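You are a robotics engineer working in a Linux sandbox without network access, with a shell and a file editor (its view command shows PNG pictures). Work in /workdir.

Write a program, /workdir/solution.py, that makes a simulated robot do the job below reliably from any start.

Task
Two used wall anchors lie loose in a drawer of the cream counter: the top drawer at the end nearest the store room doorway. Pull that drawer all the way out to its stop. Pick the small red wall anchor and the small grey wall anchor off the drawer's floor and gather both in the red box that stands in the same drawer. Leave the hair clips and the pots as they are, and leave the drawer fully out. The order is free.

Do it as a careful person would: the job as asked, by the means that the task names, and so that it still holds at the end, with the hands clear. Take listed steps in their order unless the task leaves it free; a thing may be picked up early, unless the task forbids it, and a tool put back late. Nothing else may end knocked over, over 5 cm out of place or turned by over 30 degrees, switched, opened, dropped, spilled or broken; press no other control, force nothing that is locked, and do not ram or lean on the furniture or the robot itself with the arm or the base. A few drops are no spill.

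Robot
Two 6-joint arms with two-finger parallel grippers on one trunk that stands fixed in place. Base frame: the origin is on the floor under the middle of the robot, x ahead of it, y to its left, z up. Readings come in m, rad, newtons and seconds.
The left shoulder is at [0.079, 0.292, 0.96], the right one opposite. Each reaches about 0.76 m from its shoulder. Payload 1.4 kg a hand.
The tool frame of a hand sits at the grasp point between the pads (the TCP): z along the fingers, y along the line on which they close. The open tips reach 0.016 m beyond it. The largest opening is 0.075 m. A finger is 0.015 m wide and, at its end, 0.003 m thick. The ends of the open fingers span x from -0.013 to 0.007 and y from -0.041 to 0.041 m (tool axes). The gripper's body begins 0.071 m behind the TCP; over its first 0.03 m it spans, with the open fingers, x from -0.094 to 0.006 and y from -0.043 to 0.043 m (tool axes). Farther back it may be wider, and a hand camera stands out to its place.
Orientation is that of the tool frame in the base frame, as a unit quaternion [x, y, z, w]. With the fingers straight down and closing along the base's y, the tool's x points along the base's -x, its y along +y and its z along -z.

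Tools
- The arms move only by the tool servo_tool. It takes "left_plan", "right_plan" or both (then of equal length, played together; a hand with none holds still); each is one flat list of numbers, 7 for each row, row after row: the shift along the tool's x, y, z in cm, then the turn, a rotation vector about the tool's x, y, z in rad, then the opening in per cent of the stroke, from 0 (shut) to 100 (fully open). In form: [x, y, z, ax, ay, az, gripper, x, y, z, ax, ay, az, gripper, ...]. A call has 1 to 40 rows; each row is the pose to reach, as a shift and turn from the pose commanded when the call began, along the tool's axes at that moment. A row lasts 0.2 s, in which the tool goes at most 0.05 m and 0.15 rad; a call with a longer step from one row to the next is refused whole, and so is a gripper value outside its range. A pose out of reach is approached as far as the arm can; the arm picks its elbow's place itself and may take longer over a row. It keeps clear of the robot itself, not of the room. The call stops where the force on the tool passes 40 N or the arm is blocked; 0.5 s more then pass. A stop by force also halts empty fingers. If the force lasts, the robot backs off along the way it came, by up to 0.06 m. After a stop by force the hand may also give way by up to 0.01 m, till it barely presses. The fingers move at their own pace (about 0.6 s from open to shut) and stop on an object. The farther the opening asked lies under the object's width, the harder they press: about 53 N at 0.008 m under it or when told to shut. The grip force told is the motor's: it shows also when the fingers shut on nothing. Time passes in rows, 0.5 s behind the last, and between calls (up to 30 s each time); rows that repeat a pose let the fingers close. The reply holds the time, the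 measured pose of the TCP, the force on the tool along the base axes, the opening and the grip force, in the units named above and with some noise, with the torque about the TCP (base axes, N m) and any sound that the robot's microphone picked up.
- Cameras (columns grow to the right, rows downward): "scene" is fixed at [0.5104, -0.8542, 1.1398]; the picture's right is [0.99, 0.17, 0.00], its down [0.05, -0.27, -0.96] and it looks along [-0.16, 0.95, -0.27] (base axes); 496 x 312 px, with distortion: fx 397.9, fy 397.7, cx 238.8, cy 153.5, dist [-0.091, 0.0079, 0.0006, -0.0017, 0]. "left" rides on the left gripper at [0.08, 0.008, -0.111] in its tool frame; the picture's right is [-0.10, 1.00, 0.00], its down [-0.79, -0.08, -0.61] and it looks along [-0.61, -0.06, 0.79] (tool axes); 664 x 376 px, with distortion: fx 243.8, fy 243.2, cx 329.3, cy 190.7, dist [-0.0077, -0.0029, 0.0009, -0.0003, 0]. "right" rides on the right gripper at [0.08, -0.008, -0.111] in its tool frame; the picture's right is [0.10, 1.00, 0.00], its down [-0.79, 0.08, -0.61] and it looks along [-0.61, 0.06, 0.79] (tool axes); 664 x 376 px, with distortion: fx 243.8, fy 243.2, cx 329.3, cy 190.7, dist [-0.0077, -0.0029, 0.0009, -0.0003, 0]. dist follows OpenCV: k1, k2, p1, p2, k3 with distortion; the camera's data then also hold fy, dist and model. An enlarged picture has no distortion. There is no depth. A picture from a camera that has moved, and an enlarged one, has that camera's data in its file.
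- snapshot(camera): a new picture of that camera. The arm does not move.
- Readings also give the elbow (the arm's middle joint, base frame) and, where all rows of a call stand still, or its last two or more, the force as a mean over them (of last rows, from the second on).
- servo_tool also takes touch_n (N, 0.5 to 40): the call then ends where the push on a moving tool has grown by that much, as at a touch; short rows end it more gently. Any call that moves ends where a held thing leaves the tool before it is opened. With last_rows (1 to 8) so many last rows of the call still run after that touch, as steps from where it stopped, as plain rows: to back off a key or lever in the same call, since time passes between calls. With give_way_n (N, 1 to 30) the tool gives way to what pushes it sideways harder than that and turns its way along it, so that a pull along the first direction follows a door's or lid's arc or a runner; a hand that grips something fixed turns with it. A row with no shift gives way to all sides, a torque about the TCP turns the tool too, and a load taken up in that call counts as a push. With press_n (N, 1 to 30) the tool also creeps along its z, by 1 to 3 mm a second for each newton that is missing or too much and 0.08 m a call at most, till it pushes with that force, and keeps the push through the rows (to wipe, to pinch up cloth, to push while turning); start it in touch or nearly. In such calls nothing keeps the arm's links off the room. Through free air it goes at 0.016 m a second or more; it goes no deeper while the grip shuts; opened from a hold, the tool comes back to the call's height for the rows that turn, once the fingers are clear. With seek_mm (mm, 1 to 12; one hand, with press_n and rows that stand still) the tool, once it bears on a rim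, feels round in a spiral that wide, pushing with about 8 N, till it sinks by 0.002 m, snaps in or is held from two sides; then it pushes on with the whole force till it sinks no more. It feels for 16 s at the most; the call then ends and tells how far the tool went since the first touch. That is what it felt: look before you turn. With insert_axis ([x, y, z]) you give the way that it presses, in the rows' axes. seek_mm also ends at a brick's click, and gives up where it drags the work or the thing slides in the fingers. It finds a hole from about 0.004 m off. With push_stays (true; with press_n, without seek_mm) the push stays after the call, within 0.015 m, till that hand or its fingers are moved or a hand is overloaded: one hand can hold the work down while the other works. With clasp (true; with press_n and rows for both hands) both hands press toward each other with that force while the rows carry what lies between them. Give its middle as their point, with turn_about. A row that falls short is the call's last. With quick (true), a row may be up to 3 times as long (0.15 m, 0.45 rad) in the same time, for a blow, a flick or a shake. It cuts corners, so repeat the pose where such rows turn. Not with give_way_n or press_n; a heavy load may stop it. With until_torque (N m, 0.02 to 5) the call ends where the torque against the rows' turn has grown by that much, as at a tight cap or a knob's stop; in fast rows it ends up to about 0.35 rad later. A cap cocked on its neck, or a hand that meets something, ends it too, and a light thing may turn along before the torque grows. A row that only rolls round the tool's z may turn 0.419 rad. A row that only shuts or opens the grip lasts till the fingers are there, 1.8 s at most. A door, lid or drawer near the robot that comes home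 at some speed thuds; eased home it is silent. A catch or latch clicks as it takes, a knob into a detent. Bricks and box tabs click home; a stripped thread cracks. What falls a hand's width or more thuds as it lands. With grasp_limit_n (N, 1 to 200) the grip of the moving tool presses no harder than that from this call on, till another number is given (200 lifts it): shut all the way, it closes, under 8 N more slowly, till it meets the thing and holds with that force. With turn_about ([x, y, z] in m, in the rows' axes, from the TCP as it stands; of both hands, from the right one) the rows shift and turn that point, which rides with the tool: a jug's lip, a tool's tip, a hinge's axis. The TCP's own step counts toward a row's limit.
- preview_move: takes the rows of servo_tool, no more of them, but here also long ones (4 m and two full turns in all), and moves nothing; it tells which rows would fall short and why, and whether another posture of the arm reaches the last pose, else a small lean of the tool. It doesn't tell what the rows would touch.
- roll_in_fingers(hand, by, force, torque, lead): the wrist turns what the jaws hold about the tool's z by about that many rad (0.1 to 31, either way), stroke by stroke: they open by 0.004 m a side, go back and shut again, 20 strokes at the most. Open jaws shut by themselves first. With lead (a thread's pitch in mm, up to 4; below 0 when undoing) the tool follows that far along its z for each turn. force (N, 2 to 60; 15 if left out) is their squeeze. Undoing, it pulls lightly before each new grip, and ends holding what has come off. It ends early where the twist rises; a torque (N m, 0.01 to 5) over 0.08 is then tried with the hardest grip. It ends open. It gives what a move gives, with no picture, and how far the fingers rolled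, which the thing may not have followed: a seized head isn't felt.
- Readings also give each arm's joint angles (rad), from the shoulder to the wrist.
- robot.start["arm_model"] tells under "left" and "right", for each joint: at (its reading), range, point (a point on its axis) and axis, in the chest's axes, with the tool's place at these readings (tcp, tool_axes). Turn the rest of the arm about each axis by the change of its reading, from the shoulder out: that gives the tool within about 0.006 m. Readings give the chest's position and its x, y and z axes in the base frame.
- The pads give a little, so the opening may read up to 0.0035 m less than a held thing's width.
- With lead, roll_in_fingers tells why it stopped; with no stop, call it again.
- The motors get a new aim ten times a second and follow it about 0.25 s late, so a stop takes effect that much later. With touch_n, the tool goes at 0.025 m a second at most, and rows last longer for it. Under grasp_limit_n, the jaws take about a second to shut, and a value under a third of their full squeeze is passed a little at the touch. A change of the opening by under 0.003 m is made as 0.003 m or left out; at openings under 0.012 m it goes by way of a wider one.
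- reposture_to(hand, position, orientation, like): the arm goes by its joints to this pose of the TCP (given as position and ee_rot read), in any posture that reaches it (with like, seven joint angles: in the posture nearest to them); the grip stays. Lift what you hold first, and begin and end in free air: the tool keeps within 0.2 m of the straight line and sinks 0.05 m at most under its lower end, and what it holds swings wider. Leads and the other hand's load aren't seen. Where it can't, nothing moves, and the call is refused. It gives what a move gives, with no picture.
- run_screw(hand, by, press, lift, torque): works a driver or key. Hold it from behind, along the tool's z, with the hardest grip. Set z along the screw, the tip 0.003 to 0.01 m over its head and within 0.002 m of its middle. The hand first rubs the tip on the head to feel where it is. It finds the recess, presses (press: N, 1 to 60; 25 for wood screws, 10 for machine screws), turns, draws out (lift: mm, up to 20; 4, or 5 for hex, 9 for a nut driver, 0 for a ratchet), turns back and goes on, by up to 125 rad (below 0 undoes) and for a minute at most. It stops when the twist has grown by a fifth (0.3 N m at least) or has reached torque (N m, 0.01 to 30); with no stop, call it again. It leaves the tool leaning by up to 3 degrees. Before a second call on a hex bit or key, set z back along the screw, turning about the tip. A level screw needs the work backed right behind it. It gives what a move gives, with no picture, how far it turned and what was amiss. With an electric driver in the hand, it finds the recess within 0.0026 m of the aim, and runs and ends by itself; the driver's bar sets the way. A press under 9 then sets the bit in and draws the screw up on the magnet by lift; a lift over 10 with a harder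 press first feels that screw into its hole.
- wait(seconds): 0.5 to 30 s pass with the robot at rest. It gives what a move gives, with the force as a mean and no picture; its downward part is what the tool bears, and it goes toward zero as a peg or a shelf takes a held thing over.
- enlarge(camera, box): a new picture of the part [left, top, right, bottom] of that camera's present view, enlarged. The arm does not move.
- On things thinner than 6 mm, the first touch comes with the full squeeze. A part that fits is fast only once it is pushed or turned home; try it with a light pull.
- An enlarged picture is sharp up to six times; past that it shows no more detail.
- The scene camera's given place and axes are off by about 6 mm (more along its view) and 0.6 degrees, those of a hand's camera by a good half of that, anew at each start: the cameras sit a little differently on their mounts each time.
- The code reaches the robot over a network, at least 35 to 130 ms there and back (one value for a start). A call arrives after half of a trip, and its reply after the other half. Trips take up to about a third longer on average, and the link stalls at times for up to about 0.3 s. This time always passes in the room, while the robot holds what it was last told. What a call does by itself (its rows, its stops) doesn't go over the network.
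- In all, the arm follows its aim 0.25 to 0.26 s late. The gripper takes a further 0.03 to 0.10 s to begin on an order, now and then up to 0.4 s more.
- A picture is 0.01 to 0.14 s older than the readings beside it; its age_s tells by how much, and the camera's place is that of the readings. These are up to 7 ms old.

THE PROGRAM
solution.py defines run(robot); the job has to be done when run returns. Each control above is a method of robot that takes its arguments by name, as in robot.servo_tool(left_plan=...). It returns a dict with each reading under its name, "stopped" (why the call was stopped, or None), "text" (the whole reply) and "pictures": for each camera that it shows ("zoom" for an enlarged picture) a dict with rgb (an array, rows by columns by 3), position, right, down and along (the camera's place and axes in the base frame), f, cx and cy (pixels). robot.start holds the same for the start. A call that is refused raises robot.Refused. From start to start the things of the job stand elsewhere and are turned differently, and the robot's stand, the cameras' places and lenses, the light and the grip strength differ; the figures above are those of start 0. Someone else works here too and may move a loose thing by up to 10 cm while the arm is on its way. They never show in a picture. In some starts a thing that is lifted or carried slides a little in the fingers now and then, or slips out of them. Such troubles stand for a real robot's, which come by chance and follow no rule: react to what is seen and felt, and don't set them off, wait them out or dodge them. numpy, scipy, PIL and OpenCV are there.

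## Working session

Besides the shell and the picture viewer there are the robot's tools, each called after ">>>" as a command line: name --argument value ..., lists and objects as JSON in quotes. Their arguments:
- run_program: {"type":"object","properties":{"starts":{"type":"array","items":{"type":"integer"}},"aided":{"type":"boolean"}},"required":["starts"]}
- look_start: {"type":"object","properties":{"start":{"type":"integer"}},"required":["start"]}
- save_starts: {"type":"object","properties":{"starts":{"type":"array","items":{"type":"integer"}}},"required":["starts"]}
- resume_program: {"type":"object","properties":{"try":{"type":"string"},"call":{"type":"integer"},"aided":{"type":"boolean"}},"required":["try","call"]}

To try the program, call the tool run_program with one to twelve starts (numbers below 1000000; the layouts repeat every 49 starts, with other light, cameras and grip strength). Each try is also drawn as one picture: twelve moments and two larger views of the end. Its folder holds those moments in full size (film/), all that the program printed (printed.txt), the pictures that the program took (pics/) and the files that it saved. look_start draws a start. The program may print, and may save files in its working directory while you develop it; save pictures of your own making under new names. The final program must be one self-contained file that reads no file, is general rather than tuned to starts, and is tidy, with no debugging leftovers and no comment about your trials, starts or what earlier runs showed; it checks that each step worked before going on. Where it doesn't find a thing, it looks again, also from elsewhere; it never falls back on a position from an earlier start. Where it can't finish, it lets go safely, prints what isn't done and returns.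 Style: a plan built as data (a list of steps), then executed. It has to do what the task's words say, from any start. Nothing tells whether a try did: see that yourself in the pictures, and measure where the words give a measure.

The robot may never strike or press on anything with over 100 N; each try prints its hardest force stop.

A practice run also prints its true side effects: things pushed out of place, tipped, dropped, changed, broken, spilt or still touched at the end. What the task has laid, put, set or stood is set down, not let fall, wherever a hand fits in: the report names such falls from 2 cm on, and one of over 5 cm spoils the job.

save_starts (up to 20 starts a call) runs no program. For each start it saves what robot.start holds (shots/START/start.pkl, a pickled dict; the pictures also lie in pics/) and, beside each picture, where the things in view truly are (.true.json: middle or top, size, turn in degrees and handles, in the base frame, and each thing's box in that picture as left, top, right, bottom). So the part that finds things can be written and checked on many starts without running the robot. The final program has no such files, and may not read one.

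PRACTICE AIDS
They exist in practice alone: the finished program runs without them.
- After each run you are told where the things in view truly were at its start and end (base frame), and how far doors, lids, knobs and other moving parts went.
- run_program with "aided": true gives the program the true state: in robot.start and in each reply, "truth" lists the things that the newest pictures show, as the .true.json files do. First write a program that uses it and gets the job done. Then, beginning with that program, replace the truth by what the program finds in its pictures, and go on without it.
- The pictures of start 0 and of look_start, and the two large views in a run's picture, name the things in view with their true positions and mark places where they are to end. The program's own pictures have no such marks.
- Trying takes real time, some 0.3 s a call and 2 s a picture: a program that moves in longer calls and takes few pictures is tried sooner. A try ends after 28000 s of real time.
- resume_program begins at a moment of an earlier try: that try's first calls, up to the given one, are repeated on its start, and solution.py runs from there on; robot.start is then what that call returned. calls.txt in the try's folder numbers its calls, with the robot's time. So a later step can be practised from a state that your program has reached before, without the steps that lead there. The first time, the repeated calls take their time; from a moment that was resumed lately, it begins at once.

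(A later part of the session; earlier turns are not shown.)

```bash
cd /workdir; cut -c1-210 runs/008_start15/printed.txt | head -68
```

```text
#2 LOOK l True 135/136 chi1 step [  6.  -29.8 -29.2] [ 2.6  0.3 -0.7] out 0.0 []  pots [] TRUE out 0.0  6.0s
#3 LOOK r True 148/159 chi2 step [  8.2 -22.4 -10.2] [-4.2 -2.2  3.7] out 0.0 []  pots [] TRUE out 0.0  1.3s
#4 t11 r travel<park<pull_handle legs1 at [-462.3 -416.5 1029.6] lag [ 0.8 -1.9 -0.4] 0.6d F [-0.3 -1.  -0.6] w 75.0  
#5 t15 l travel<pull_handle legs1 at [-82.6   2.4 829.8] lag [-0.7  2.4  1.5] 0.4d F [-3.1  3.5  1.1] w 38.0  
#6 LOOK l True 149/193 chi2 step [ 2.7 -0.2  2.7] [ 0.5 -0.6  0.4] out -0.1 []  pots [] TRUE out 0.0  1.6s
#7 t18 l settle<pull_handle legs1 at [-24.3  -0.8 794.7] lag [ 0.3 -0.8  6.5] 0.8d F [-10.9   8.7   3.1] w 38.0  
#8 t20 l settle<pull_handle legs1 at [-24.9   0.1 785.8] lag [-0.  -0.7  4.2] 0.2d F [ 3.  -4.6 -1.4] w 38.0  
#9 t21 l settle<pull_handle legs1 at [ -0.1  -1.  777.7] lag [-0.1 -1.   6.7] 1.0d F [-6.2  5.   1.7] w 38.0  
#10 t22 l settle<pull_handle legs1 at [  0.2  -0.2 770.5] lag [ 0.2 -1.2  6.2] 0.7d F [-7.   4.6  2. ] w 38.0  
#11 t24 l grip<pull_handle legs1 at [  1.9  -1.1 772.5] lag [ 1.8 -2.1  8.2] 1.2d F [-8.3  4.9  3.2] w 9.8  
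#12 t29 l pull_handle legs1 at [-314.    -3.8  769.4] lag [16.  -3.8 -1.6] 3.3d F [ 3.8 -4.4  0.3] w 9.7  
#13 t30 l pull_handle legs1 at [  2.1  -3.1 769.7] lag [2.1 0.7 0.3] 0.5d F [ 0.1 -1.   0.9] w 9.7  
#14 t32 l grip<pull_handle legs1 at [  2.5  -2.7 769.7] lag [2.5 1.1 0.3] 0.5d F [-0.6  0.9 -0.6] w 37.7  
#15 t33 l back_off<pull_handle legs1 at [-12.2  -3.  802.5] lag [ 1.3 -0.6 -3.8] 0.4d F [ 2.9 -3.8 -1.3] w 37.7  
#16 LOOK l False 76/139 chi8 step [ 0.  -5.   1.6] [-0.   0.5 -0.4] out 314.0 []  pots [] TRUE out 313.0 w(327 -190 700 y105) 1.3s
#17 t40 l travel<draw_to_stop legs3 at [ 86.1  60.9 899.9] lag [ 0.3  0.9 -0.1] 0.5d F [ 3.  -2.6  1.2] w 0.0  
#18 LOOK l True 327/337 chi0 step [-1.2  0.3  1.1] [-0.1  0.2 -0.1] out 313.1 ['box', 'grey', 'red'] box(135 -127 y21) red(150 -5 y88 W) grey(330 -196 y107 W) pots [] TRUE out 313.0 w(277 -128 700 y112) s(136 -
#19 t44 l settle<draw_to_stop legs1 at [ 86.   60.8 899. ] lag [ 0.2  0.8 -1. ] 0.4d F [ 3.2 -1.7  1.6] w 0.0  
#20 t46 l settle<draw_to_stop legs1 at [ 87.5  60.  826.3] lag [1.7 0.  5.3] 0.8d F [-0.7  0.1  3.2] w 0.0  
#21 t48 l draw_to_stop legs1 at [ 15.8  62.1 818.2] lag [14.8  2.1 -2.8] 2.8d F [ 6.4 -1.1 -0.8] w 0.0  
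#22 t50 l draw_to_stop legs1 at [  2.1  62.  818.1] lag [16.2  2.  -2.9] 2.9d F [ 5.7 -0.2 -0.6] w 0.0  
#23 t51 l draw_to_stop legs1 at [-13.7  62.  818.5] lag [15.4  2.  -2.5] 3.0d F [ 8.2 -4.  -1.3] w 0.0  
#24 t52 l draw_to_stop legs1 at [-19.8  61.5 818.3] lag [24.3  1.5 -2.7] 4.4d F [ 8.1 -1.1 -2. ] w 0.0  
#25 t53 l draw_to_stop legs1 at [-18.8  61.  819.1] lag [40.2  1.  -1.9] 7.8d F [12.2  0.9 -1.4] w 0.0  
#26 t56 l back_off<draw_to_stop legs2 at [ 86.  63. 893.] lag [-2.1  2.  -6.1] 0.9d F [-0.5  0.2 -2.3] w 0.0  
#27 LOOK l True 316/329 chi0 step [-0.7  0.4 -0.4] [ 0.1  0.  -0. ] out 389.9 ['box', 'grey', 'red'] box(134 -127 y20) red(149 -9 y86 W) grey(330 -196 y107 W) pots [] TRUE out 390.0 w(277 -128 700 y112) s(136 -
#28 t65 l travel<survey<find_things legs1 at [170.6   1.1 924.3] lag [0.6 1.1 4.3] 0.6d F [-5.5  5.6 -2.2] w 0.0  
#29 LOOK l True 258/278 chi3 step [0.2 1.6 0.4] [ 0.2  0.1 -0.2] out 390.1 ['grey', 'red'] box(134 -127 y20) red(277 -130 y113 W) grey(329 -194 y105 W) pots [ 403.6 -113.1  404.5   -6.7] TRUE out 390.0 w(277 -1
  GRASP right yaw,lean,roll [0. 5. 0.] off 0.0 open 0.028 cost 0.43 z 712.5 1.2s
#30 t72 l travel<park<pick<gather legs1 at [ -44.9  422.6 1031. ] lag [2.3 2.1 1. ] 0.6d F [2.8 1.  1.9] w 0.0  
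#31 t78 r travel<pick<gather legs1 at [ 279.2 -131.2  845. ] lag [ 1.4 -0.7  2.4] 0.6d F [9.2 4.  1.4] w 28.1  
#32 LOOK r False 127/233 chi18 step [-10.1  -7.2  -5.2] [0.3 0.1 0.4] out 390.1 [] box(134 -127 y20) red(277 -130 y113 W) grey(329 -194 y105 W) pots [ 403.6 -113.1  404.5   -6.7] TRUE out 390.0 w(277 -128 700 y
  GRASP right yaw,lean,roll [0. 5. 0.] off 0.0 open 0.028 cost 0.15 z 712.5 1.5s
#33 t83 r travel<pick<gather legs1 at [ 272.4 -132.7  770. ] lag [-5.5 -2.2 -0.6] 1.2d F [-10.2  -4.8   1.1] w 28.1  
#34 LOOK r True 101/128 chi4 step [ 5.6 -4.6  3.5] [0.3 0.5 0.6] out 390.0 ['box', 'grey', 'red'] box(137 -128 y20) red(280 -129 y112 ?) grey(412 8 y144 W) pots [ 415.4 -110.6] TRUE out 390.0 w(277 -128 700 y11
  GRASP right yaw,lean,roll [0. 5. 0.] off 0.0 open 0.028 cost 0.06 z 712.5 1.3s
#35 t88 r settle<pick<gather legs1 at [ 282.5 -130.5  775.2] lag [ 1.7 -0.1  4.7] 0.7d F [-5.6 -2.9  0. ] w 28.1  
#36 t90 r settle<pick<gather legs1 at [ 283.6 -130.1  734.3] lag [2.7 0.3 6.8] 0.7d F [-1.2 -1.9  0.7] w 28.1  
#37 t91 r settle<pick<gather legs1 at [ 281.8 -130.6  728. ] lag [3.7 0.1 7.2] 0.9d F [0.7 0.2 1.7] w 28.1  
#38 LOOK r True 86/106 chi1 step [-0.  -0.  -0.2] [ 0.1 -0.2 -0. ] out 390.1 ['box', 'red'] box(137 -128 y18) red(280 -130 y112 W) pots [ 415.3 -111.5] TRUE out 390.0 w(277 -128 700 y112) s(136 -126 719 y20) w(
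#39 t95 r touch_down<pick<gather legs1 at [ 280.1 -131.   713.2] lag [ 3.   0.2 10.8] 0.6d F [0.1 0.1 3. ] w 28.2  
#40 t96 r pick<gather legs1 at [ 277.2 -132.5  712.7] lag [ 0.  -1.2 10.3] 0.4d F [-4.2 -2.1  3.3] w 7.4  
#41 t99 r pick<gather legs1 at [ 276.8 -133.9  764.2] lag [ -4.   -2.7 -10.3] 1.2d F [ 1.6  0.8 -1.3] w 7.4  
  RELEASE [-11.   0.] [96. 20.  0.] z 720.9 5.2s
#42 t107 r travel<place<gather legs1 at [ 128.4 -137.2  780.2] lag [ 0.7 -1.5 -2.7] 0.6d F [ 3.3  0.5 -1. ] w 7.4  
#43 LOOK r True 163/218 chi4 step [ 3.3  1.5 -3.7] [ 0.2 -0.1 -0.3] out 390.1 ['box', 'grey'] box(136 -128 y20) grey(150 -1 y86 ?) pots [ 415.3 -111.5] TRUE out 389.6 w(125 -134 770 y103) s(136 -126 719 y20) w(
  RELEASE [-11.   0.] [96. 20.  0.] z 720.9 2.0s
#44 t112 r settle<place<gather legs1 at [ 127.7 -137.7  779.7] lag [ 1.1 -2.1  4.8] 0.5d F [-1.5  0.   1.5] w 7.4  
#45 t113 r settle<place<gather legs1 at [ 128.5 -134.   775. ] lag [ 3.  -0.5  4.9] 0.8d F [ 0.1 -0.9  0.8] w 7.4  
#46 t115 r settle<place<gather legs1 at [ 128.9 -135.3  736.8] lag [2.3 0.3 3.9] 0.5d F [-0.3  0.8  1.4] w 7.4  
#47 t117 r touch_down<place<gather legs1 at [ 127.6 -135.4  721.6] lag [3.3 0.5 4.6] 0.7d F [-0.4  0.   2. ] w 7.4  
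#48 t118 r grip<place<gather legs1 at [ 126.8 -135.1  721. ] lag [2.5 0.7 4.1] 0.5d F [-0.7 -0.5  2.5] w 18.4  
#49 t119 r back_off<place<gather legs1 at [ 123.7 -136.9  787.3] lag [-3.2 -1.7 -5.8] 1.0d F [ 0.2  0.3 -1.3] w 18.4  
#50 LOOK r True 148/208 chi1 step [ 0.3  0.3 -0.3] [ 0.1 -0.1 -0.1] out 390.1 ['box', 'grey'] box(136 -128 y20) grey(150 -3 y86 ?) pots [ 415.3 -111.5] TRUE out 389.6 w(126 -129 703 y104) s(136 -126 719 y20) w(
  GRASP right yaw,lean,roll [ 0. 10.  0.] off 0.0 open 0.028 cost 0.20 z 713.0 1.1s
#51 t125 r travel<pick<gather legs1 at [148.4  -4.4 846.8] lag [-1.6  0.5  3.9] 0.7d F [-5.1 -4.3 -0.8] w 28.4  
#52 LOOK r True 157/187 chi10 step [ 6.9 -0.6  2.9] [ 0.1 -0.2 -0.2] out 390.0 ['red'] box(136 -128 y20) red(120 -1 y86 W) pots [ 406.5  -13.4  415.3 -111.5] TRUE out 389.6 w(126 -129 703 y104) s(136 -126 719 y
#53 t130 r travel<survey<search<pick<gather legs1 at [ 101.7 -116.9  916.6] lag [ 1.7  3.1 -3.4] 0.9d F [4.  3.4 1.1] w 0.0  
#54 LOOK r True 220/251 chi4 step [ 0.2  0.1 -0.2] [-0.2  0.6 -0.1] out 390.0 ['box', 'grey'] box(135 -129 y21) grey(329 -192 y104 W) pots [ 404.3 -113.3] TRUE out 389.6 w(126 -129 703 y104) s(136 -126 719 y20)
  GRASP right yaw,lean,roll [  0. -10.  -8.] off 0.0 open 0.028 cost 0.80 z 714.6 1.1s
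#55 t137 r travel<pick<gather legs1 at [ 322.7 -189.2  841.7] lag [-3.7  1.5 -2.9] 0.8d F [8.7 4.1 0.5] w 28.0  
#56 LOOK r False 112/192 chi9 step [-3.5 -2.7  2.6] [ 0.1  0.2 -0.6] out 390.0 [] box(135 -129 y21) grey(329 -192 y104 W) pots [ 404.3 -113.3] TRUE out 389.6 w(126 -129 703 y104) s(136 -126 719 y20) w(327 -190 
  GRASP right yaw,lean,roll [  0. -10.  -8.] off 0.0 open 0.028 cost 0.73 z 714.6 1.0s
#57 t142 r travel<pick<gather legs2 at [ 318.5 -191.1  767. ] lag [-7.9 -0.4 -5.6] 1.6d F [-7.5 -3.5 -0.2] w 28.0  
#58 LOOK r True 120/157 chi3 step [ 3.1 -2.5  0.6] [-0.1  0.6  0.5] out 390.0 ['box'] box(136 -128 y17) grey(329 -192 y104 W) pots [] TRUE out 389.6 w(126 -129 703 y104) s(136 -126 719 y20) w(327 -190 700 y105)
  GRASP right yaw,lean,roll [  0. -10.  -8.] off 0.0 open 0.028 cost 0.60 z 714.6 1.0s
#59 t149 r travel<pick<gather legs3 at [ 327.  -186.9  778.6] lag [0.7 3.8 5.9] 0.5d F [0.  0.1 0. ] w 28.0  
#60 LOOK r True 119/178 chi5 step [2.3 2.1 1.5] [-0.1 -0.  -0.1] out 390.2 ['box'] box(133 -129 y18) grey(329 -192 y104 W) pots [] TRUE out 389.6 w(126 -129 703 y104) s(136 -126 719 y20) w(327 -190 700 y105) 2.
```

```bash
cd /workdir; cut -c1-200 runs/008_start2/printed.txt | head -24
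```

```text
#2 LOOK l True 167/174 chi2 step [17.1 52.1 34.2] [ 3.9  0.9 -0.9] out 0.0 []  pots [] TRUE out 0.0  5.8s
#3 LOOK r True 166/175 chi1 step [  6.  -17.4 -13.5] [-0.9 -3.2  1.3] out 0.0 []  pots [] TRUE out 0.0  1.0s
#4 t11 r travel<park<pull_handle legs1 at [-349.2 -415.7 1029.3] lag [ 0.1 -1.  -0.7] 0.6d F [1.7 0.1 0.9] w 75.0  
#5 t16 l travel<pull_handle legs1 at [-69.6  -0.3 846.6] lag [ 1.1 -0.3  4.9] 1.0d F [-0.3 -0.7  1.5] w 37.9  
#6 LOOK l True 144/180 chi5 step [ 4.8 -5.3  3. ] [ 0.2 -0.9  0.5] out 0.0 []  pots [] TRUE out 0.0  1.6s
#7 t19 l settle<pull_handle legs1 at [-23.2   0.3 795.8] lag [-2.   0.3  3.6] 0.3d F [-1.1  0.7  1. ] w 37.9  
#8 t20 l settle<pull_handle legs1 at [-21.3  -0.2 792.2] lag [-2.   0.1  3.6] 0.3d F [-3.8  3.6  1.5] w 37.9  
#9 t22 l settle<pull_handle legs1 at [ -2.3   1.1 774.6] lag [-2.3  1.1  3.6] 0.3d F [-2.4  3.2  2.1] w 37.9  
#10 t23 l grip<pull_handle legs1 at [ -0.2   0.2 776.5] lag [-0.2  0.2  5.5] 0.8d F [-1.8  1.8  2.3] w 10.2  
#11 t27 l pull_handle legs1 at [-220.    -5.7  777.2] lag [20.  -5.7  6.2] 4.9d F [ 4.3 -3.3 -0.6] w 10.2  
#12 t28 l pull_handle legs1 at [  2.   -4.3 777.9] lag [2.  1.4 0.8] 0.6d F [0.5 0.1 0.1] w 10.2  
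#13 t29 l grip<pull_handle legs1 at [  2.   -4.2 777.9] lag [2.  1.5 0.8] 0.6d F [ 0.7  1.  -0.8] w 38.2  
#14 t31 l back_off<pull_handle legs1 at [-13.8  -4.5 810.1] lag [ 1.4 -0.4 -4. ] 0.3d F [ 2.2 -2.2 -1.5] w 38.2  
#15 LOOK l True 94/147 chi11 step [ 3.1 -3.  -0.2] [0.7 0.5 0. ] out 212.3 ['grey']  grey(467 -56 y168 W) pots [] TRUE out 216.0  2.0s
#16 t39 l travel<draw_to_stop legs3 at [ 85.9  61.3 901.7] lag [0.1 1.3 1.7] 0.4d F [ 2.9 -3.1  1.1] w 0.0  
#17 LOOK l True 316/337 chi11 step [-0.9 -2.3 -0.8] [-0.1 -0.4  0.3] out 215.1 ['box', 'grey', 'red'] box(126 -145 y143) grey(277 -178 y150 W) red(93 84 y92 W) pots [] TRUE out 216.0 w(283 -109 700 y9
#18 t43 l settle<draw_to_stop legs1 at [ 85.6  60.4 898.8] lag [-0.2  0.4 -1.2] 0.5d F [ 1.1 -0.5  0.3] w 0.0  
#19 t45 l settle<draw_to_stop legs1 at [ 87.7  59.2 826. ] lag [ 1.9 -0.8  5. ] 0.6d F [-1.7  0.4  1.1] w 0.0  
#20 t49 l draw_to_stop legs1 at [-82.7  61.1 816.6] lag [14.5  1.1 -4.4] 2.9d F [ 5.6 -1.6 -2.4] w 0.0  
#21 t50 l draw_to_stop legs1 at [-98.3  60.5 817. ] lag [13.9  0.5 -4. ] 2.9d F [ 6.9 -0.9 -1.9] w 0.0  
#22 t52 l draw_to_stop legs1 at [-113.6   60.3  817.3] lag [13.6  0.3 -3.7] 2.9d F [ 5.2 -1.  -1.2] w 0.0  
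#23 t53 l draw_to_stop legs1 at [-116.2   59.4  817.6] lag [25.9 -0.6 -3.4] 5.5d F [ 9.6 -0.6 -1. ] w 0.0  
#24 t55 l back_off<draw_to_stop legs2 at [ 87.3  60.7 892.8] lag [-1.5  1.2 -4.7] 0.8d F [ 0.3 -0.1 -1.9] w 0.0  
#25 LOOK l True 318/332 chi1 step [-0.5 -0.4 -1.1] [-0.2 -0.1 -0. ] out 389.3 ['box', 'grey', 'red'] box(125 -144 y144) grey(276 -178 y149 W) red(283 -111 y92 W) pots [ 403.1 -109. ] TRUE out 390.0 w(
```

```bash
cd /workdir && ls && wc -l src/*.py tools/dev.py && cat src/a_model.py
```

```text
pics
runs
shots
solution.py
src
start0
tools
view
  253 src/a_model.py
  312 src/b_see.py
  217 src/c_find.py
  193 src/d_move.py
  330 src/e_task.py
   51 tools/dev.py
 1356 total
"""Pull the top drawer of the cream counter out to its stop and gather its two wall anchors in its red box.

The arms' readings are off by several degrees, so each hand picture is fitted to the counter's edges; the fits
tell where the counter stands, how far the drawer is out and how each arm differs from its readings.
Unless said otherwise, poses are in the counter's frame: origin on the ground under the shut drawer's handle,
x into the counter, y to the left, z up.
"""
from collections import namedtuple
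from itertools import product

import cv2
import numpy as np
from scipy.ndimage import gaussian_filter1d, map_coordinates
from scipy.optimize import least_squares
from scipy.spatial.transform import Rotation


class Trouble(Exception):
    """A step did not work."""


# ---------------------------------------------------------------------------------------------------- poses

UP = np.array([0.0, 0.0, 1.0])
inv = np.linalg.inv


def norm(v):
    return np.linalg.norm(v, axis=-1)


def unit(v):
    return v / norm(v)[..., None]


def dot(a, b):
    return (a * b).sum(-1)


def grid(*axes):
    """Every combination of the given values, one a row."""
    return np.stack(np.meshgrid(*axes, indexing="ij"), -1).reshape(-1, len(axes))


def frame(position, axes):
    out = np.zeros(np.broadcast_shapes(np.shape(position)[:-1], np.shape(axes)[:-2]) + (4, 4))
    out[..., :3, :3], out[..., :3, 3], out[..., 3, 3] = axes, position, 1
    return out


def pose(position=(0, 0, 0), turn=(0, 0, 0)):
    return frame(position, Rotation.from_rotvec(np.array(turn, float)).as_matrix())


def nudge(step):
    """The pose of a shift and a rotation vector, six numbers."""
    return pose(step[..., :3], step[..., 3:6])


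def between(a, b):
    """Shift and rotation vector from pose a to pose b, in the axes of a."""
    step = inv(a) @ b
    return np.concatenate([step[..., :3, 3], Rotation.from_matrix(step[..., :3, :3]).as_rotvec()], -1)


def carried(poses, points):
    return points @ np.swapaxes(poses[..., :3, :3], -1, -2) + poses[..., None, :3, 3]


def shifted(poses, by):
    return frame(poses[..., :3, 3] + by, poses[..., :3, :3])


def line(a, b, count=10):
    """Poses on the straight way from a to b."""
    return a @ nudge(np.linspace(0, 1, count)[:, None] * between(a, b))


def hand_axes(angles):
    """Fingers down, then (degrees) turned about the vertical, leant toward their backs and toward the tool's y."""
    return Rotation.from_euler("ZYX", np.multiply(angles, [1, -1, 1]), degrees=True).as_matrix() * [-1, 1, -1]


def heading(angle):
    return np.stack([np.cos(angle), np.sin(angle), np.zeros_like(angle)], -1)


# ------------------------------------------------------------------------------------------------- the robot

SIDE = {"left": 1, "right": -1}
STROKE = 0.075
SHOULDER_OUT, UPPER_ARM, FOREARM, WRIST, ELBOW_BEND = 0.02, 0.264, 0.2522, 0.0739, 0.2403
TOOL_LENGTH, TOOL_OFFSET = 0.1666, 0.0435
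JOINT_LOW = np.array([-2.58, -1.535, 0.4, -1.535, 0.035, -2.059])
JOINT_HIGH = np.array([3.0, 2.059, 3.054, 1.535, 3.106, 2.059])
BEAM = np.array([[-0.1, -0.46, 0.82], [0.16, 0.46, 0.875]])
TIP = 0.016
FINGER_Z = [-0.067, -0.055, -0.04, -0.02, -0.01, 0.0, 0.008, TIP]
FINGER_BACK = [-0.094, -0.094, -0.062, -0.04, -0.03, -0.02, -0.012, -0.004]
FINGER_THICK = [0.027, 0.024, 0.018, 0.01, 0.0065, 0.0046, 0.0033, 0.003]
FINGER_FRONT = 0.007


def arm_base(hand):
    return np.array([0.06, 0.3 * SIDE[hand], 0.96])


def arm_chain(hand, q):
    """For joint angles q: the tool's pose, the elbow, the first wrist joint, the second one and its axis."""
    q1, q2, q3, q4, q5, q6 = (q[..., k, None] for k in range(6))
    side = SIDE[hand]
    out = heading(-side * q1[..., 0])
    across = np.cross(UP, out)

    def link(pitch):
        return out * np.sin(pitch) + UP * np.cos(pitch)

    elbow = arm_base(hand) + SHOULDER_OUT * out + UPPER_ARM * link(q2)
    knuckle = elbow + FOREARM * link(q2 + q3 - ELBOW_BEND)
    along = link(q2 + q3 + q4)
    wrist, axis = knuckle + WRIST * along, np.cross(across, along)
    z = along * np.sin(q5) - side * across * np.cos(q5)
    x = axis * np.cos(q6) - side * np.cross(z, axis) * np.sin(q6)
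    tool = frame(wrist + TOOL_LENGTH * z + TOOL_OFFSET * x, np.stack([x, np.cross(z, x), z], -1))
    return tool, elbow, knuckle, wrist, axis


def arm_joints(hand, tool):
    """Joint angles for tool poses; beyond the arm's reach the elbow comes out stretched, which is out of range."""
    side, x, z = SIDE[hand], tool[..., :3, 0], tool[..., :3, 2]
    wrist = tool[..., :3, 3] - TOOL_LENGTH * z - TOOL_OFFSET * x - arm_base(hand)
    swing = np.arctan2(wrist[..., 1], wrist[..., 0])
    out = heading(swing)
    across = np.cross(UP, out)
    pitch = np.arctan2(dot(z, out), z[..., 2]) % (2 * np.pi)
    along = out * np.sin(pitch)[..., None] + UP * np.cos(pitch)[..., None]
    knuckle, axis = wrist - WRIST * along, np.cross(across, along)
    far, high = dot(knuckle, out) - SHOULDER_OUT, knuckle[..., 2]
    bend = np.arccos(np.clip((far**2 + high**2 - UPPER_ARM**2 - FOREARM**2) / (2 * UPPER_ARM * FOREARM), -1, 1))
    q2 = np.arctan2(far, high) - np.arctan2(FOREARM * np.sin(bend), UPPER_ARM + FOREARM * np.cos(bend))
    q3 = bend + ELBOW_BEND
    q5 = np.arccos(np.clip(-side * dot(z, across), -1, 1))
    q6 = -side * np.arctan2(dot(np.cross(axis, x), z), dot(axis, x))
    return np.stack([-side * swing, q2, q3, pitch - q2 - q3, q5, q6], -1)


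def joint_room(q):
    """How far the joint nearest to an end of its range is from it."""
    return np.minimum(q - JOINT_LOW, JOINT_HIGH - q).min(-1)


def finger_points(opening, side):
    """Points on the edges of one finger, in the tool's frame."""
    z = np.r_[np.arange(TIP, -0.04, -0.005), -0.047, -0.055, -0.067]
    back, outer = np.interp(z, FINGER_Z, FINGER_BACK), opening / 2 + np.interp(z, FINGER_Z, FINGER_THICK)
    front, inner = np.full_like(z, FINGER_FRONT), np.full_like(z, opening / 2)
    edges = (front, inner), (front, outer), ((front + back) / 2, outer), (back, outer), (back, inner)
    return np.concatenate([np.c_[x, side * y, z] for x, y in edges])


def body_points(opening):
    half = max(0.043, opening / 2 + 0.025)
    return grid(np.linspace(-0.094, 0.006, 7), np.linspace(-half, half, 6), [-0.067, -0.09])


def arm_balls(hand, q, opening):
    """Centres and radii of balls that stand for the hand and forearm, at each row of joint angles."""
    tool, elbow, knuckle, wrist, axis = arm_chain(hand, q)
    rigid = [(np.r_[finger_points(opening, 1), finger_points(opening, -1)], 0.0), (body_points(opening), 0.002),
             (grid([-TOOL_OFFSET], [0], np.linspace(-0.11, -0.19, 5)), 0.031), ([[-0.08, 0, -0.105]], 0.017),
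             (grid(np.linspace(0, 0.07, 6), [0.008 * SIDE[hand]], [-0.126]), 0.008),
             ([[0.086, 0.008 * SIDE[hand], -0.125]], 0.02)]
    parts = [(carried(tool, np.array(points)), radius) for points, radius in rigid]
    along = unit(wrist - knuckle)
    rim = [wrist - 0.082 * axis + 0.025 * (np.cos(a) * along + np.sin(a) * np.cross(axis, along))
           for a in np.arange(8) * np.pi / 4]
    parts += [(np.stack(rim, -2), 0.014), ((wrist - 0.05 * axis)[..., None, :], 0.038),
              (np.linspace(knuckle, elbow, 6, axis=-2), 0.042)]
    return np.concatenate([p for p, _ in parts], -2), np.concatenate([np.full(p.shape[-2], r) for p, r in parts])


# ---------------------------------------------------------------------------------------------- the furniture

FACE, HALF_FRONT, NEXT_DOOR = 0.033, 0.2494, 0.751
GAPS_Z, PLINTH_Z = (0.665, 0.477, 0.2896), 0.1
HANDLE_Z, HANDLE_PITCH, HANDLE_HALF, HANDLE_RADIUS = 0.771, 0.1895, 0.0646, 0.0057
TOP_FRONT, TOP_END, TOP_UNDER, TOP_Z = 0.0148, -0.2606, 0.8544, 0.88
PANEL_BACK, PANEL_LOW, PANEL_TOP = 0.0508, 0.67, 0.8476
INNER_FRONT, INNER_BACK, INNER_SIDE, OUTER_SIDE, WALL_TOP, FLOOR = 0.0607, 0.5394, 0.2136, 0.2239, 0.796, 0.696
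TRAVEL = 0.39


def furniture(out):
    """Solid blocks (low corner, high corner) of the counter with its drawer `out` metres out."""
    drawer = np.array([[[FACE, -HALF_FRONT, PANEL_LOW], [PANEL_BACK, HALF_FRONT, PANEL_TOP]],
                       [[FACE, -OUTER_SIDE, PANEL_LOW], [INNER_FRONT, OUTER_SIDE, WALL_TOP]],
                       [[FACE, -OUTER_SIDE, PANEL_LOW], [INNER_BACK, -INNER_SIDE, WALL_TOP]],
                       [[FACE, INNER_SIDE, PANEL_LOW], [INNER_BACK, OUTER_SIDE, WALL_TOP]],
                       [[FACE, -OUTER_SIDE, PANEL_LOW], [INNER_BACK, OUTER_SIDE, FLOOR]]]) - [out, 0, 0]
    return np.r_[[[[TOP_FRONT, TOP_END, TOP_UNDER], [0.65, 2, TOP_Z]]], drawer]


def surroundings(out):
    """Blocks to keep out of besides: the handle, the carcass, the doorway's wall and what stands on the worktop."""
    return np.array([[[-out - HANDLE_RADIUS, -HANDLE_HALF, HANDLE_Z - HANDLE_RADIUS],
                      [FACE - out, HANDLE_HALF, HANDLE_Z + HANDLE_RADIUS]],
                     [[FACE, OUTER_SIDE, 0], [1, 2, TOP_Z]], [[FACE, -1, 0], [1, -OUTER_SIDE, TOP_Z]],
                     [[FACE, -1, TOP_UNDER - 0.02], [1, 2, TOP_Z]], [[-0.02, -1, 0], [1, -0.29, 2]],
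                     [[0.07, -1, TOP_Z], [1, 2, 0.96]], [[0.16, -1, TOP_Z], [1, 2, 1.15]]])


def block_distance(points, blocks):
    """Signed distance from points to the nearest of the blocks."""
    over = np.abs(points[..., None, :] - blocks.mean(1)) - (blocks[:, 1] - blocks[:, 0]) / 2
    return (norm(np.maximum(over, 0)) + np.minimum(over.max(-1), 0)).min(-1)


def hidden(eye, points, blocks):
    """Whether a block stands between the eye and each point."""
    ray = points - eye + 1e-9
    covered = np.zeros(ray.shape[:-1], bool)
    for low, high in blocks:
        a, b = (low + 0.0015 - eye) / ray, (high - 0.0015 - eye) / ray
        enter, leave = np.minimum(a, b).max(-1), np.maximum(a, b).min(-1)
        covered |= (enter < leave) & (enter < 1) & (leave > 0)
    return covered


def counter_edges(out, shut):
    """The counter's straight edges: how each looks, and its two ends."""
    edges = [("wood", (TOP_FRONT, TOP_END, TOP_UNDER), (TOP_FRONT, 1.2, TOP_UNDER)),
             ("step", (TOP_FRONT, TOP_END, TOP_Z), (TOP_FRONT, 1.2, TOP_Z)),
             ("step", (TOP_FRONT, TOP_END, TOP_Z), (0.5, TOP_END, TOP_Z)),
             ("gap", (FACE, HALF_FRONT + 0.001, PLINTH_Z), (FACE, HALF_FRONT + 0.001, 0.82 if shut else 0.65)),
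             ("gap", (FACE, NEXT_DOOR, PLINTH_Z), (FACE, NEXT_DOOR, 0.65))]
    for z in HANDLE_Z - HANDLE_PITCH * np.arange(4 if shut else 1):
        edges.append(("bar", (-out, 0.012 - HANDLE_HALF, z), (-out, HANDLE_HALF - 0.012, z)))
        edges += [("bar", (0.012 - out, y, z), (FACE - 0.003 - out, y, z)) for y in (HANDLE_HALF, -HANDLE_HALF)]
    if shut:
        edges += [("gap", (FACE, -HALF_FRONT, z), (FACE, HALF_FRONT, z)) for z in GAPS_Z]
        edges += [("step", (FACE, -HALF_FRONT, PLINTH_Z), (FACE, 1.2, PLINTH_Z)),
                  ("step", (FACE, 0.001 - HALF_FRONT, PLINTH_Z), (FACE, 0.001 - HALF_FRONT, 0.82))]
    else:
        edges += [(kind, (x - out, -half, z), (x - out, half, z)) for kind, x, half, z in (
            ("step", FACE, HALF_FRONT, PANEL_TOP), ("step", PANEL_BACK, HALF_FRONT, PANEL_TOP),
            ("step", INNER_FRONT, INNER_SIDE, WALL_TOP), ("soft", INNER_FRONT, INNER_SIDE, FLOOR),
            ("soft", INNER_BACK, INNER_SIDE, FLOOR))]
        edges += [(kind, (near - out, side * y, z), (far, side * y, z)) for side in (1, -1) for kind, near, far, y, z in (
            ("step", FACE, PANEL_BACK - out, HALF_FRONT, PANEL_TOP), ("step", INNER_FRONT, FACE, INNER_SIDE, WALL_TOP),
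            ("step", INNER_FRONT, FACE, OUTER_SIDE, WALL_TOP), ("soft", INNER_FRONT, FACE, INNER_SIDE, FLOOR))]
    return [np.array(column) for column in zip(*edges)]
```

```bash
cd /workdir && cat src/b_see.py
```

```text
# ------------------------------------------------------------------------------- pictures and where they are from

class View:
    """An undistorted hand picture; `pose` is its camera's and `out` the drawer's, once they are fitted."""

    def __init__(self, hand, picture):
        self.hand = hand
        self.lens = np.array([[picture["f"], 0, picture["cx"]],
                              [0, picture.get("fy", picture["f"]), picture["cy"]], [0, 0, 1]])
        self.rgb = cv2.undistort(picture["rgb"], self.lens, np.array(picture.get("dist", np.zeros(5))))
        axes = Rotation.from_matrix(np.transpose([picture["right"], picture["down"], picture["along"]]))
        self.told = frame(picture["position"], axes.as_matrix())
        level = np.log(self.rgb.astype(np.float32) + 12)
        self.tones = np.dstack([level.mean(2), level[..., 0] - level[..., 2], level[..., 0] - level[..., 1]])
        self.blocked = self.pose = self.out = None

    def pixels(self, points, camera=None):
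        local = carried(inv(self.pose if camera is None else camera), points)
        return local[..., :2] / np.maximum(local[..., 2:], 1e-3) * self.lens.diagonal()[:2] + self.lens[:2, 2]

    def mask_hand(self, mount, opening):
        self.blocked = np.ones(self.rgb.shape[:2], np.uint8)
        self.blocked[5:-5, 5:-5] = 0
        for part in finger_points(opening, 1), finger_points(opening, -1), body_points(opening):
            hull = cv2.convexHull(self.pixels(part, mount).round().astype(np.int32))
            cv2.fillConvexPoly(self.blocked, hull, 1)
            cv2.polylines(self.blocked, [hull], True, 1, 7)

    def in_sight(self, pixels):
        return lookup(self.blocked, pixels) == 0


def lookup(image, pixels):
    """The image at the nearest pixels; places beyond its border read as the border."""
    whole = np.clip(pixels + 0.5, 0, [image.shape[1] - 1, image.shape[0] - 1]).astype(int)
    return image[whole[..., 1], whole[..., 0]]


def sample(image, pixels):
    """The image between its pixels, at a two-dimensional array of places."""
    return cv2.remap(image, np.clip(pixels, -1e4, 1e4).astype(np.float32), None, cv2.INTER_LINEAR,
                     borderMode=cv2.BORDER_REPLICATE)


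def fit_mount(view, mount, opening):
    """Where the camera truly sits on the hand, from the outline of the open fingers."""
    z = np.arange(0.011, -0.03, -0.002)
    inner = np.c_[np.interp(z, [-0.03, 0, 0.011], [-0.0365, -0.0156, -0.0065]), np.full_like(z, opening / 2), z]
    outer = np.c_[np.full_like(z, FINGER_FRONT), opening / 2 + np.interp(z, FINGER_Z, FINGER_THICK), z]
    points, normals = [], []
    for side, (edge, outward) in product((1, -1), ((inner, -1), (outer, 1))):
        points.append(edge * [1, side, 1])
        normal = unit(np.gradient(view.pixels(points[-1], mount), axis=0))[:, ::-1] * [1, -1]
        normals.append(normal * np.sign(normal[:, :1]) * side * outward)
    points, normals = np.concatenate(points), np.concatenate(normals)
    shade = cv2.GaussianBlur(np.sqrt(view.rgb.max(2).astype(np.float32)), (0, 0), 1.2)
    slope = np.dstack(np.gradient(shade)[::-1])
    for span, count in (0.011, 23), (0.001, 9):
        tries = shifted(mount, grid(*[np.linspace(-span, span, count)] * 3))
        mount = tries[np.tanh(dot(sample(slope, view.pixels(points, tries)), normals) / 2).sum(1).argmax()]
    return mount


class Lines:
    """The straight lines of a picture, most of which run along the counter's axes."""

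    def __init__(self, view):
        grey = cv2.cvtColor(view.rgb, cv2.COLOR_RGB2GRAY)
        found = cv2.createLineSegmentDetector(cv2.LSD_REFINE_STD, 0.8, 0.6, 1.0).detect(grey)[0]
        ends = np.zeros((0, 2, 2)) if found is None else found.reshape(-1, 2, 2).astype(float)
        self.ends = ends[(norm(ends[:, 0] - ends[:, 1]) > 12) & view.in_sight(ends.mean(1))]
        self.length = norm(self.ends[:, 0] - self.ends[:, 1])
        rays = unit(np.concatenate([self.ends, np.ones((len(self.ends), 2, 1))], 2) @ inv(view.lens).T)
        self.normal, self.middle = unit(np.cross(rays[:, 0], rays[:, 1])), unit(rays.sum(1))
        self.shape = grey.shape

    def skew(self, camera):
        """The angle between each line and each of the counter's axes."""
        axes = np.swapaxes(camera[..., :3, :3], -1, -2)
        return np.abs(self.normal @ axes) / np.sqrt(np.maximum(1 - (self.middle @ axes) ** 2, 0.01))

    def agreement(self, camera):
        return np.exp(-0.5 * (self.skew(camera).min(-1) / 0.025) ** 2) @ self.length

    def nearness(self, camera):
        """For each of the counter's axes, how near each pixel is to a line along it."""
        maps = []
        for along in (self.skew(camera) < 0.03 + 1.5 / self.length[:, None]).T:
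            canvas = np.ones(self.shape, np.uint8)
            cv2.polylines(canvas, list(self.ends[along].round().astype(np.int32)), False, 0)
            maps.append(np.exp(-0.5 * (cv2.distanceTransform(canvas, cv2.DIST_L2, 3) / 3.5) ** 2))
        return maps


Fit = namedtuple("Fit", "step information found expected surprise")


class EdgeFit:
    """Fits a picture to the counter's edges. A step is seven numbers: the camera's shift and turn from where it is
    expected, and the drawer's shift; `spread` is their covariance beforehand."""

    def __init__(self, view, lines, camera, out, spread):
        self.view, self.lines, self.camera, self.out, self.spread = view, lines, camera, out, spread
        self.shut = out < 0.02
        self.kinds, self.starts, self.ends = counter_edges(out, self.shut)
        _, starts, ends = counter_edges(out + 1, self.shut)
        self.slides = starts - self.starts, ends - self.ends
        self.random = np.random.default_rng(0)

    def places(self, edge, part, step):
        share = part[:, None]
        slide = self.slides[0][edge] * (1 - share) + self.slides[1][edge] * share
        return self.starts[edge] * (1 - share) + self.ends[edge] * share + slide * step[..., 6, None, None]

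    def pixels(self, edge, part, step):
        return self.view.pixels(self.places(edge, part, step), self.camera @ nudge(step))

    def unhidden(self, edge, part, step):
        blocks = furniture(self.out + step[6])[:1 if self.shut else None]
        return ~hidden((self.camera @ nudge(step))[:3, 3], self.places(edge, part, step), blocks)

    def search_turn(self):
        """The step after which the picture's lines run along the counter's axes, and the spread that is left."""
        spread = self.spread[3:6, 3:6]
        whiten = inv(np.linalg.cholesky(spread))
        tries = self.random.multivariate_normal(np.zeros(3), 1.5 * spread, 4000)
        merit = self.lines.agreement(self.camera @ pose(turn=tries)) - 10 * norm(tries @ whiten.T) ** 2
        turn = least_squares(
            lambda w: np.r_[self.lines.skew(self.camera @ pose(turn=w)).min(-1) * self.lines.length, 0.4 * whiten @ w],
            tries[merit.argmax()], loss="cauchy", f_scale=0.4).x
        gain = self.spread[:, 3:6] @ inv(spread + 0.004**2 * np.eye(3))
        return gain @ turn, self.spread - gain @ self.spread[3:6]

    def search_place(self, step, spread):
        """The few most likely steps around this one after which the counter's edges lie on the picture's lines."""
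        counts = np.ceil(norm(self.ends - self.starts) / np.where(self.kinds == "bar", 0.012, 0.03)).astype(int)
        edge = np.repeat(np.arange(len(counts)), counts)
        part = np.concatenate([(np.arange(n) + 0.5) / n for n in counts])
        keep = self.unhidden(edge, part, step)
        edge, part = edge[keep], part[keep]
        axis = np.abs(self.ends - self.starts).argmax(1)[edge]
        nearness = np.dstack(self.lines.nearness(self.camera @ nudge(step))) - 0.2
        nearness[self.view.blocked > 0] = 0
        weight = inv(spread)

        def merit(steps):
            near = lookup(nearness, self.pixels(edge, part, steps))[:, np.arange(len(edge)), axis]
            return near.sum(1) - 0.5 * dot((steps - step) @ weight, steps - step)

        batches = 30 if np.trace(spread) > 0.05**2 else 3
        tries = self.random.multivariate_normal(step, 1.5 * spread, (batches, 1000))
        best = tries.reshape(-1, 7)[np.argsort(np.concatenate([merit(batch) for batch in tries]))[-4 * batches:]]
        for size in 0.012, 0.006, 0.003:
            jitter = self.random.multivariate_normal(np.zeros(7), inv(weight + np.eye(7) / size**2), (len(best), 60))
            best = np.array([tries[merit(tries).argmax()] for tries in best[:, None] + jitter * (np.arange(60) > 0)[:, None]])
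        chosen = []
        for candidate in best[np.argsort(-merit(best))]:
            if all(norm(candidate - other) > 0.008 for other in chosen):
                chosen.append(candidate)
        return chosen[:3]

    def stations(self, step):
        """Places on the edges in sight, about ten pixels apart."""
        shape = len(self.kinds), 300
        edge, part = np.repeat(np.arange(shape[0]), shape[1]), np.tile(np.linspace(0, 1, shape[1]), shape[0])
        pixels = self.pixels(edge, part, step)
        seen = (self.view.in_sight(pixels) & self.unhidden(edge, part, step)).reshape(shape)
        run = np.cumsum(norm(np.diff(pixels.reshape(*shape, 2), axis=1)) * seen[:, 1:] * seen[:, :-1], axis=1)
        chosen = np.pad(np.diff((run + 6) // 10) > 0, ((0, 0), (2, 0))).ravel()
        return edge[chosen], part[chosen]

    def measure(self, edge, part, step, window):
        """Where each edge crosses the normal through its station, and how plain it is there."""
        kind, at = self.kinds[edge], self.pixels(edge, part, step)
        along = unit(self.pixels(edge, part + 1e-3, step) - at)
        normal = along[:, ::-1] * [-1, 1]
        depth = carried(inv(self.camera @ nudge(step)), self.places(edge, part, step))[:, 2]
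        radius = (kind == "bar") * HANDLE_RADIUS * self.view.lens[0, 0] / np.maximum(depth, 0.05)
        reach = int(window + radius.max() + 4)
        offsets = np.arange(-reach, reach + 0.1, 0.5)
        across = at[:, None] + offsets[:, None] * normal[:, None]
        profile = np.mean([sample(self.view.tones, across + k * along[:, None]) for k in range(-4, 5, 2)], 0)
        slope = 2 * gaussian_filter1d(profile, 1.6, axis=1, order=1)
        response = np.select([kind[:, None] == k for k in ("gap", "wood", "soft")],
                             [12 * gaussian_filter1d(profile[..., 0], 2, axis=1, order=2), 2 * np.abs(slope[..., 1]),
                              np.abs(slope[..., 0])], norm(slope * [1, 1.5, 1.5]))
        for k in np.flatnonzero(radius):
            response[k] = np.sqrt(np.interp(offsets + radius[k], offsets, response[k])
                                  * np.interp(offsets - radius[k], offsets, response[k]))
        left, middle, right, offsets = response[:, :-2], response[:, 1:-1], response[:, 2:], offsets[1:-1]
        peaks = middle * (middle >= left) * (middle >= right) * self.view.in_sight(across[:, 1:-1])
        peaks *= np.exp(-(offsets / window) ** 2) * (np.abs(offsets) <= window)
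        best = np.arange(len(edge)), peaks.argmax(1)
        offset = offsets[best[1]] + 0.25 * (left - right)[best] / np.minimum((left - 2 * middle + right)[best], -1e-9)
        plain = (peaks[best] > 0.012) * np.clip(middle[best] / 0.05, 0, 1) / (1 + np.isin(kind, ("soft", "bar")))
        return at + np.clip(offset, -window, window)[:, None] * normal, normal, plain

    def refine(self, step):
        prior, probes = inv(self.spread), np.r_[[np.zeros(7)], 1e-5 * np.eye(7)]
        for window in 7, 5, 4, 3:
            edge, part = self.stations(step)
            if len(edge) < 10:
                return Fit(step, None, 0, 0, 0)
            target, normal, plain = self.measure(edge, part, step, window)
            for _ in range(4):
                misses = dot(self.pixels(edge, part, step + probes) - target, normal)
                miss, slope = misses[0], (misses[1:] - misses[0]) / 1e-5
                weight = (plain / 0.8) ** 2 / (1 + (miss / max(0.7, window / 4)) ** 2)
                information = slope * weight @ slope.T
                step = step - np.linalg.solve(information + prior, slope @ (weight * miss) + prior @ step)
        return Fit(step, information, int(((plain > 0) & (np.abs(miss) < 1)).sum()), len(edge), step @ prior @ step)

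    def fits(self):
        steps = self.search_place(*self.search_turn())
        if np.trace(self.spread) < 0.05**2:
            steps += [np.zeros(7)] + self.search_place(np.zeros(7), self.spread)
        return [self.refine(step) for step in steps]


class Estimate:
    """A Kalman filter over the counter's place (x, y, turn), the drawer's travel and, for each arm, the offsets of
    its joints and the shift and turn of its base."""

    OUT = 3
    OFFSETS = {"left": slice(4, 10), "right": slice(16, 22)}
    BASE = {"left": slice(10, 16), "right": slice(22, 28)}
    PICTURE_NOISE = np.diag([0.0007] * 3 + [0.002] * 3 + [0.0005]) ** 2

    def __init__(self):
        self.state = np.r_[0.6, np.zeros(27)]
        self.spread = np.diag([0.12, 0.18, 0.2, 0.0003] + ([0.05] * 6 + [0.007] * 3 + [0.012] * 3) * 2) ** 2
        self.mount, self.seen_at, self.located = {}, {}, False

    @property
    def out(self):
        return self.state[self.OUT]

    def set_out(self, out, doubt):
        self.state[self.OUT] = out
        self.spread[self.OUT] = self.spread[:, self.OUT] = 0
        self.spread[self.OUT, self.OUT] = doubt**2

    def robot_frame(self, state=None):
        x, y, turn = (self.state if state is None else state)[:3]
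        return inv(pose((x, y, 0), (0, 0, turn)))

    def arm_frame(self, hand, state=None):
        state = self.state if state is None else state
        return self.robot_frame(state) @ pose(arm_base(hand)) @ nudge(state[self.BASE[hand]]) @ pose(-arm_base(hand))

    def tool(self, hand, q, state=None):
        """Where the tool truly is when the joints read q."""
        state = self.state if state is None else state
        return self.arm_frame(hand, state) @ arm_chain(hand, q + state[self.OFFSETS[hand]])[0]

    def joints(self, hand, tool):
        """What the joints read when the tool truly has this pose, and how much room they have left there."""
        true = arm_joints(hand, inv(self.arm_frame(hand)) @ tool)
        read = true - self.state[self.OFFSETS[hand]]
        return read, np.minimum(joint_room(true), joint_room(read))

    def linearised(self, hand, q, state):
        states = state + np.r_[[np.zeros(len(state))], 1e-5 * np.eye(len(state))]
        cameras = np.array([self.tool(hand, q, s) for s in states]) @ self.mount[hand]
        return cameras[0], np.c_[between(cameras[0], cameras[1:]) / 1e-5, np.arange(len(state)) == self.OUT].T

    def doubt(self, hand):
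        """How far the camera may be from where its last picture was taken to be."""
        slope = self.linearised(hand, self.seen_at[hand], self.state)[1][:3]
        return np.sqrt(np.trace(slope @ self.spread @ slope.T))

    def drift(self, hand, q):
        """The offsets change with the posture."""
        index = np.arange(len(self.state))[self.OFFSETS[hand]]
        self.spread[index, index] += 0.002**2 + 0.008**2 * np.abs(q - self.seen_at.get(hand, q))
        self.seen_at[hand] = q

    def likely_turns(self, view, lines):
        """The ways the counter may face, from the directions of the picture's lines."""
        tilt = np.arange(-0.15, 0.16, 0.025)
        tries = grid(np.arange(-np.pi / 4, np.pi / 4, 0.025), tilt, tilt)
        cameras = frame(np.zeros(3), Rotation.from_euler("ZYX", tries).as_matrix()) @ view.told
        turns = np.pi / 2 * np.arange(-1, 2) - tries[lines.agreement(cameras).argmax(), 0]
        return turns[np.abs(turns) < 1.3]

    def take(self, view, q):
        """Fits the view and learns from it; tells whether it fitted. At first the counter is sought all over."""
        self.drift(view.hand, q)
        view.pose, view.out = self.tool(view.hand, q) @ self.mount[view.hand], self.out
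        lines, fits = Lines(view), []
        for turn in [self.state[2]] if self.located else self.likely_turns(view, lines):
            state = np.r_[self.state[:2], turn, self.state[3:]]
            camera, slope = self.linearised(view.hand, q, state)
            fitter = EdgeFit(view, lines, camera, self.out, slope @ self.spread @ slope.T + self.PICTURE_NOISE)
            fits += [(fit, camera, state) for fit in fitter.fits()]
        fit, camera, state = max(fits, key=lambda f: 1.5 * f[0].found - 0.5 * f[0].expected - 2 * f[0].surprise)
        view.fit, view.fitter = fit, EdgeFit(view, lines, camera, self.out, fitter.spread)  # DEV
        least, share = (25, 0.6) if self.located else (100, 0.8)
        if fit.found < max(least, share * fit.expected) or fit.surprise > 50:
            return False
        view.pose, view.out = camera @ nudge(fit.step), self.out + fit.step[6]
        noise, self.state, self.located = inv(fit.information + np.eye(7)) + self.PICTURE_NOISE, state, True
        for _ in range(4):
            camera, slope = self.linearised(view.hand, q, self.state)
            gain = self.spread @ slope.T @ inv(slope @ self.spread @ slope.T + noise)
            miss = np.r_[between(camera, view.pose), view.out - self.out]
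            self.state = state + gain @ (miss + slope @ (self.state - state))
        self.spread -= gain @ slope @ self.spread
        self.spread = (self.spread + self.spread.T) / 2
        return True
```

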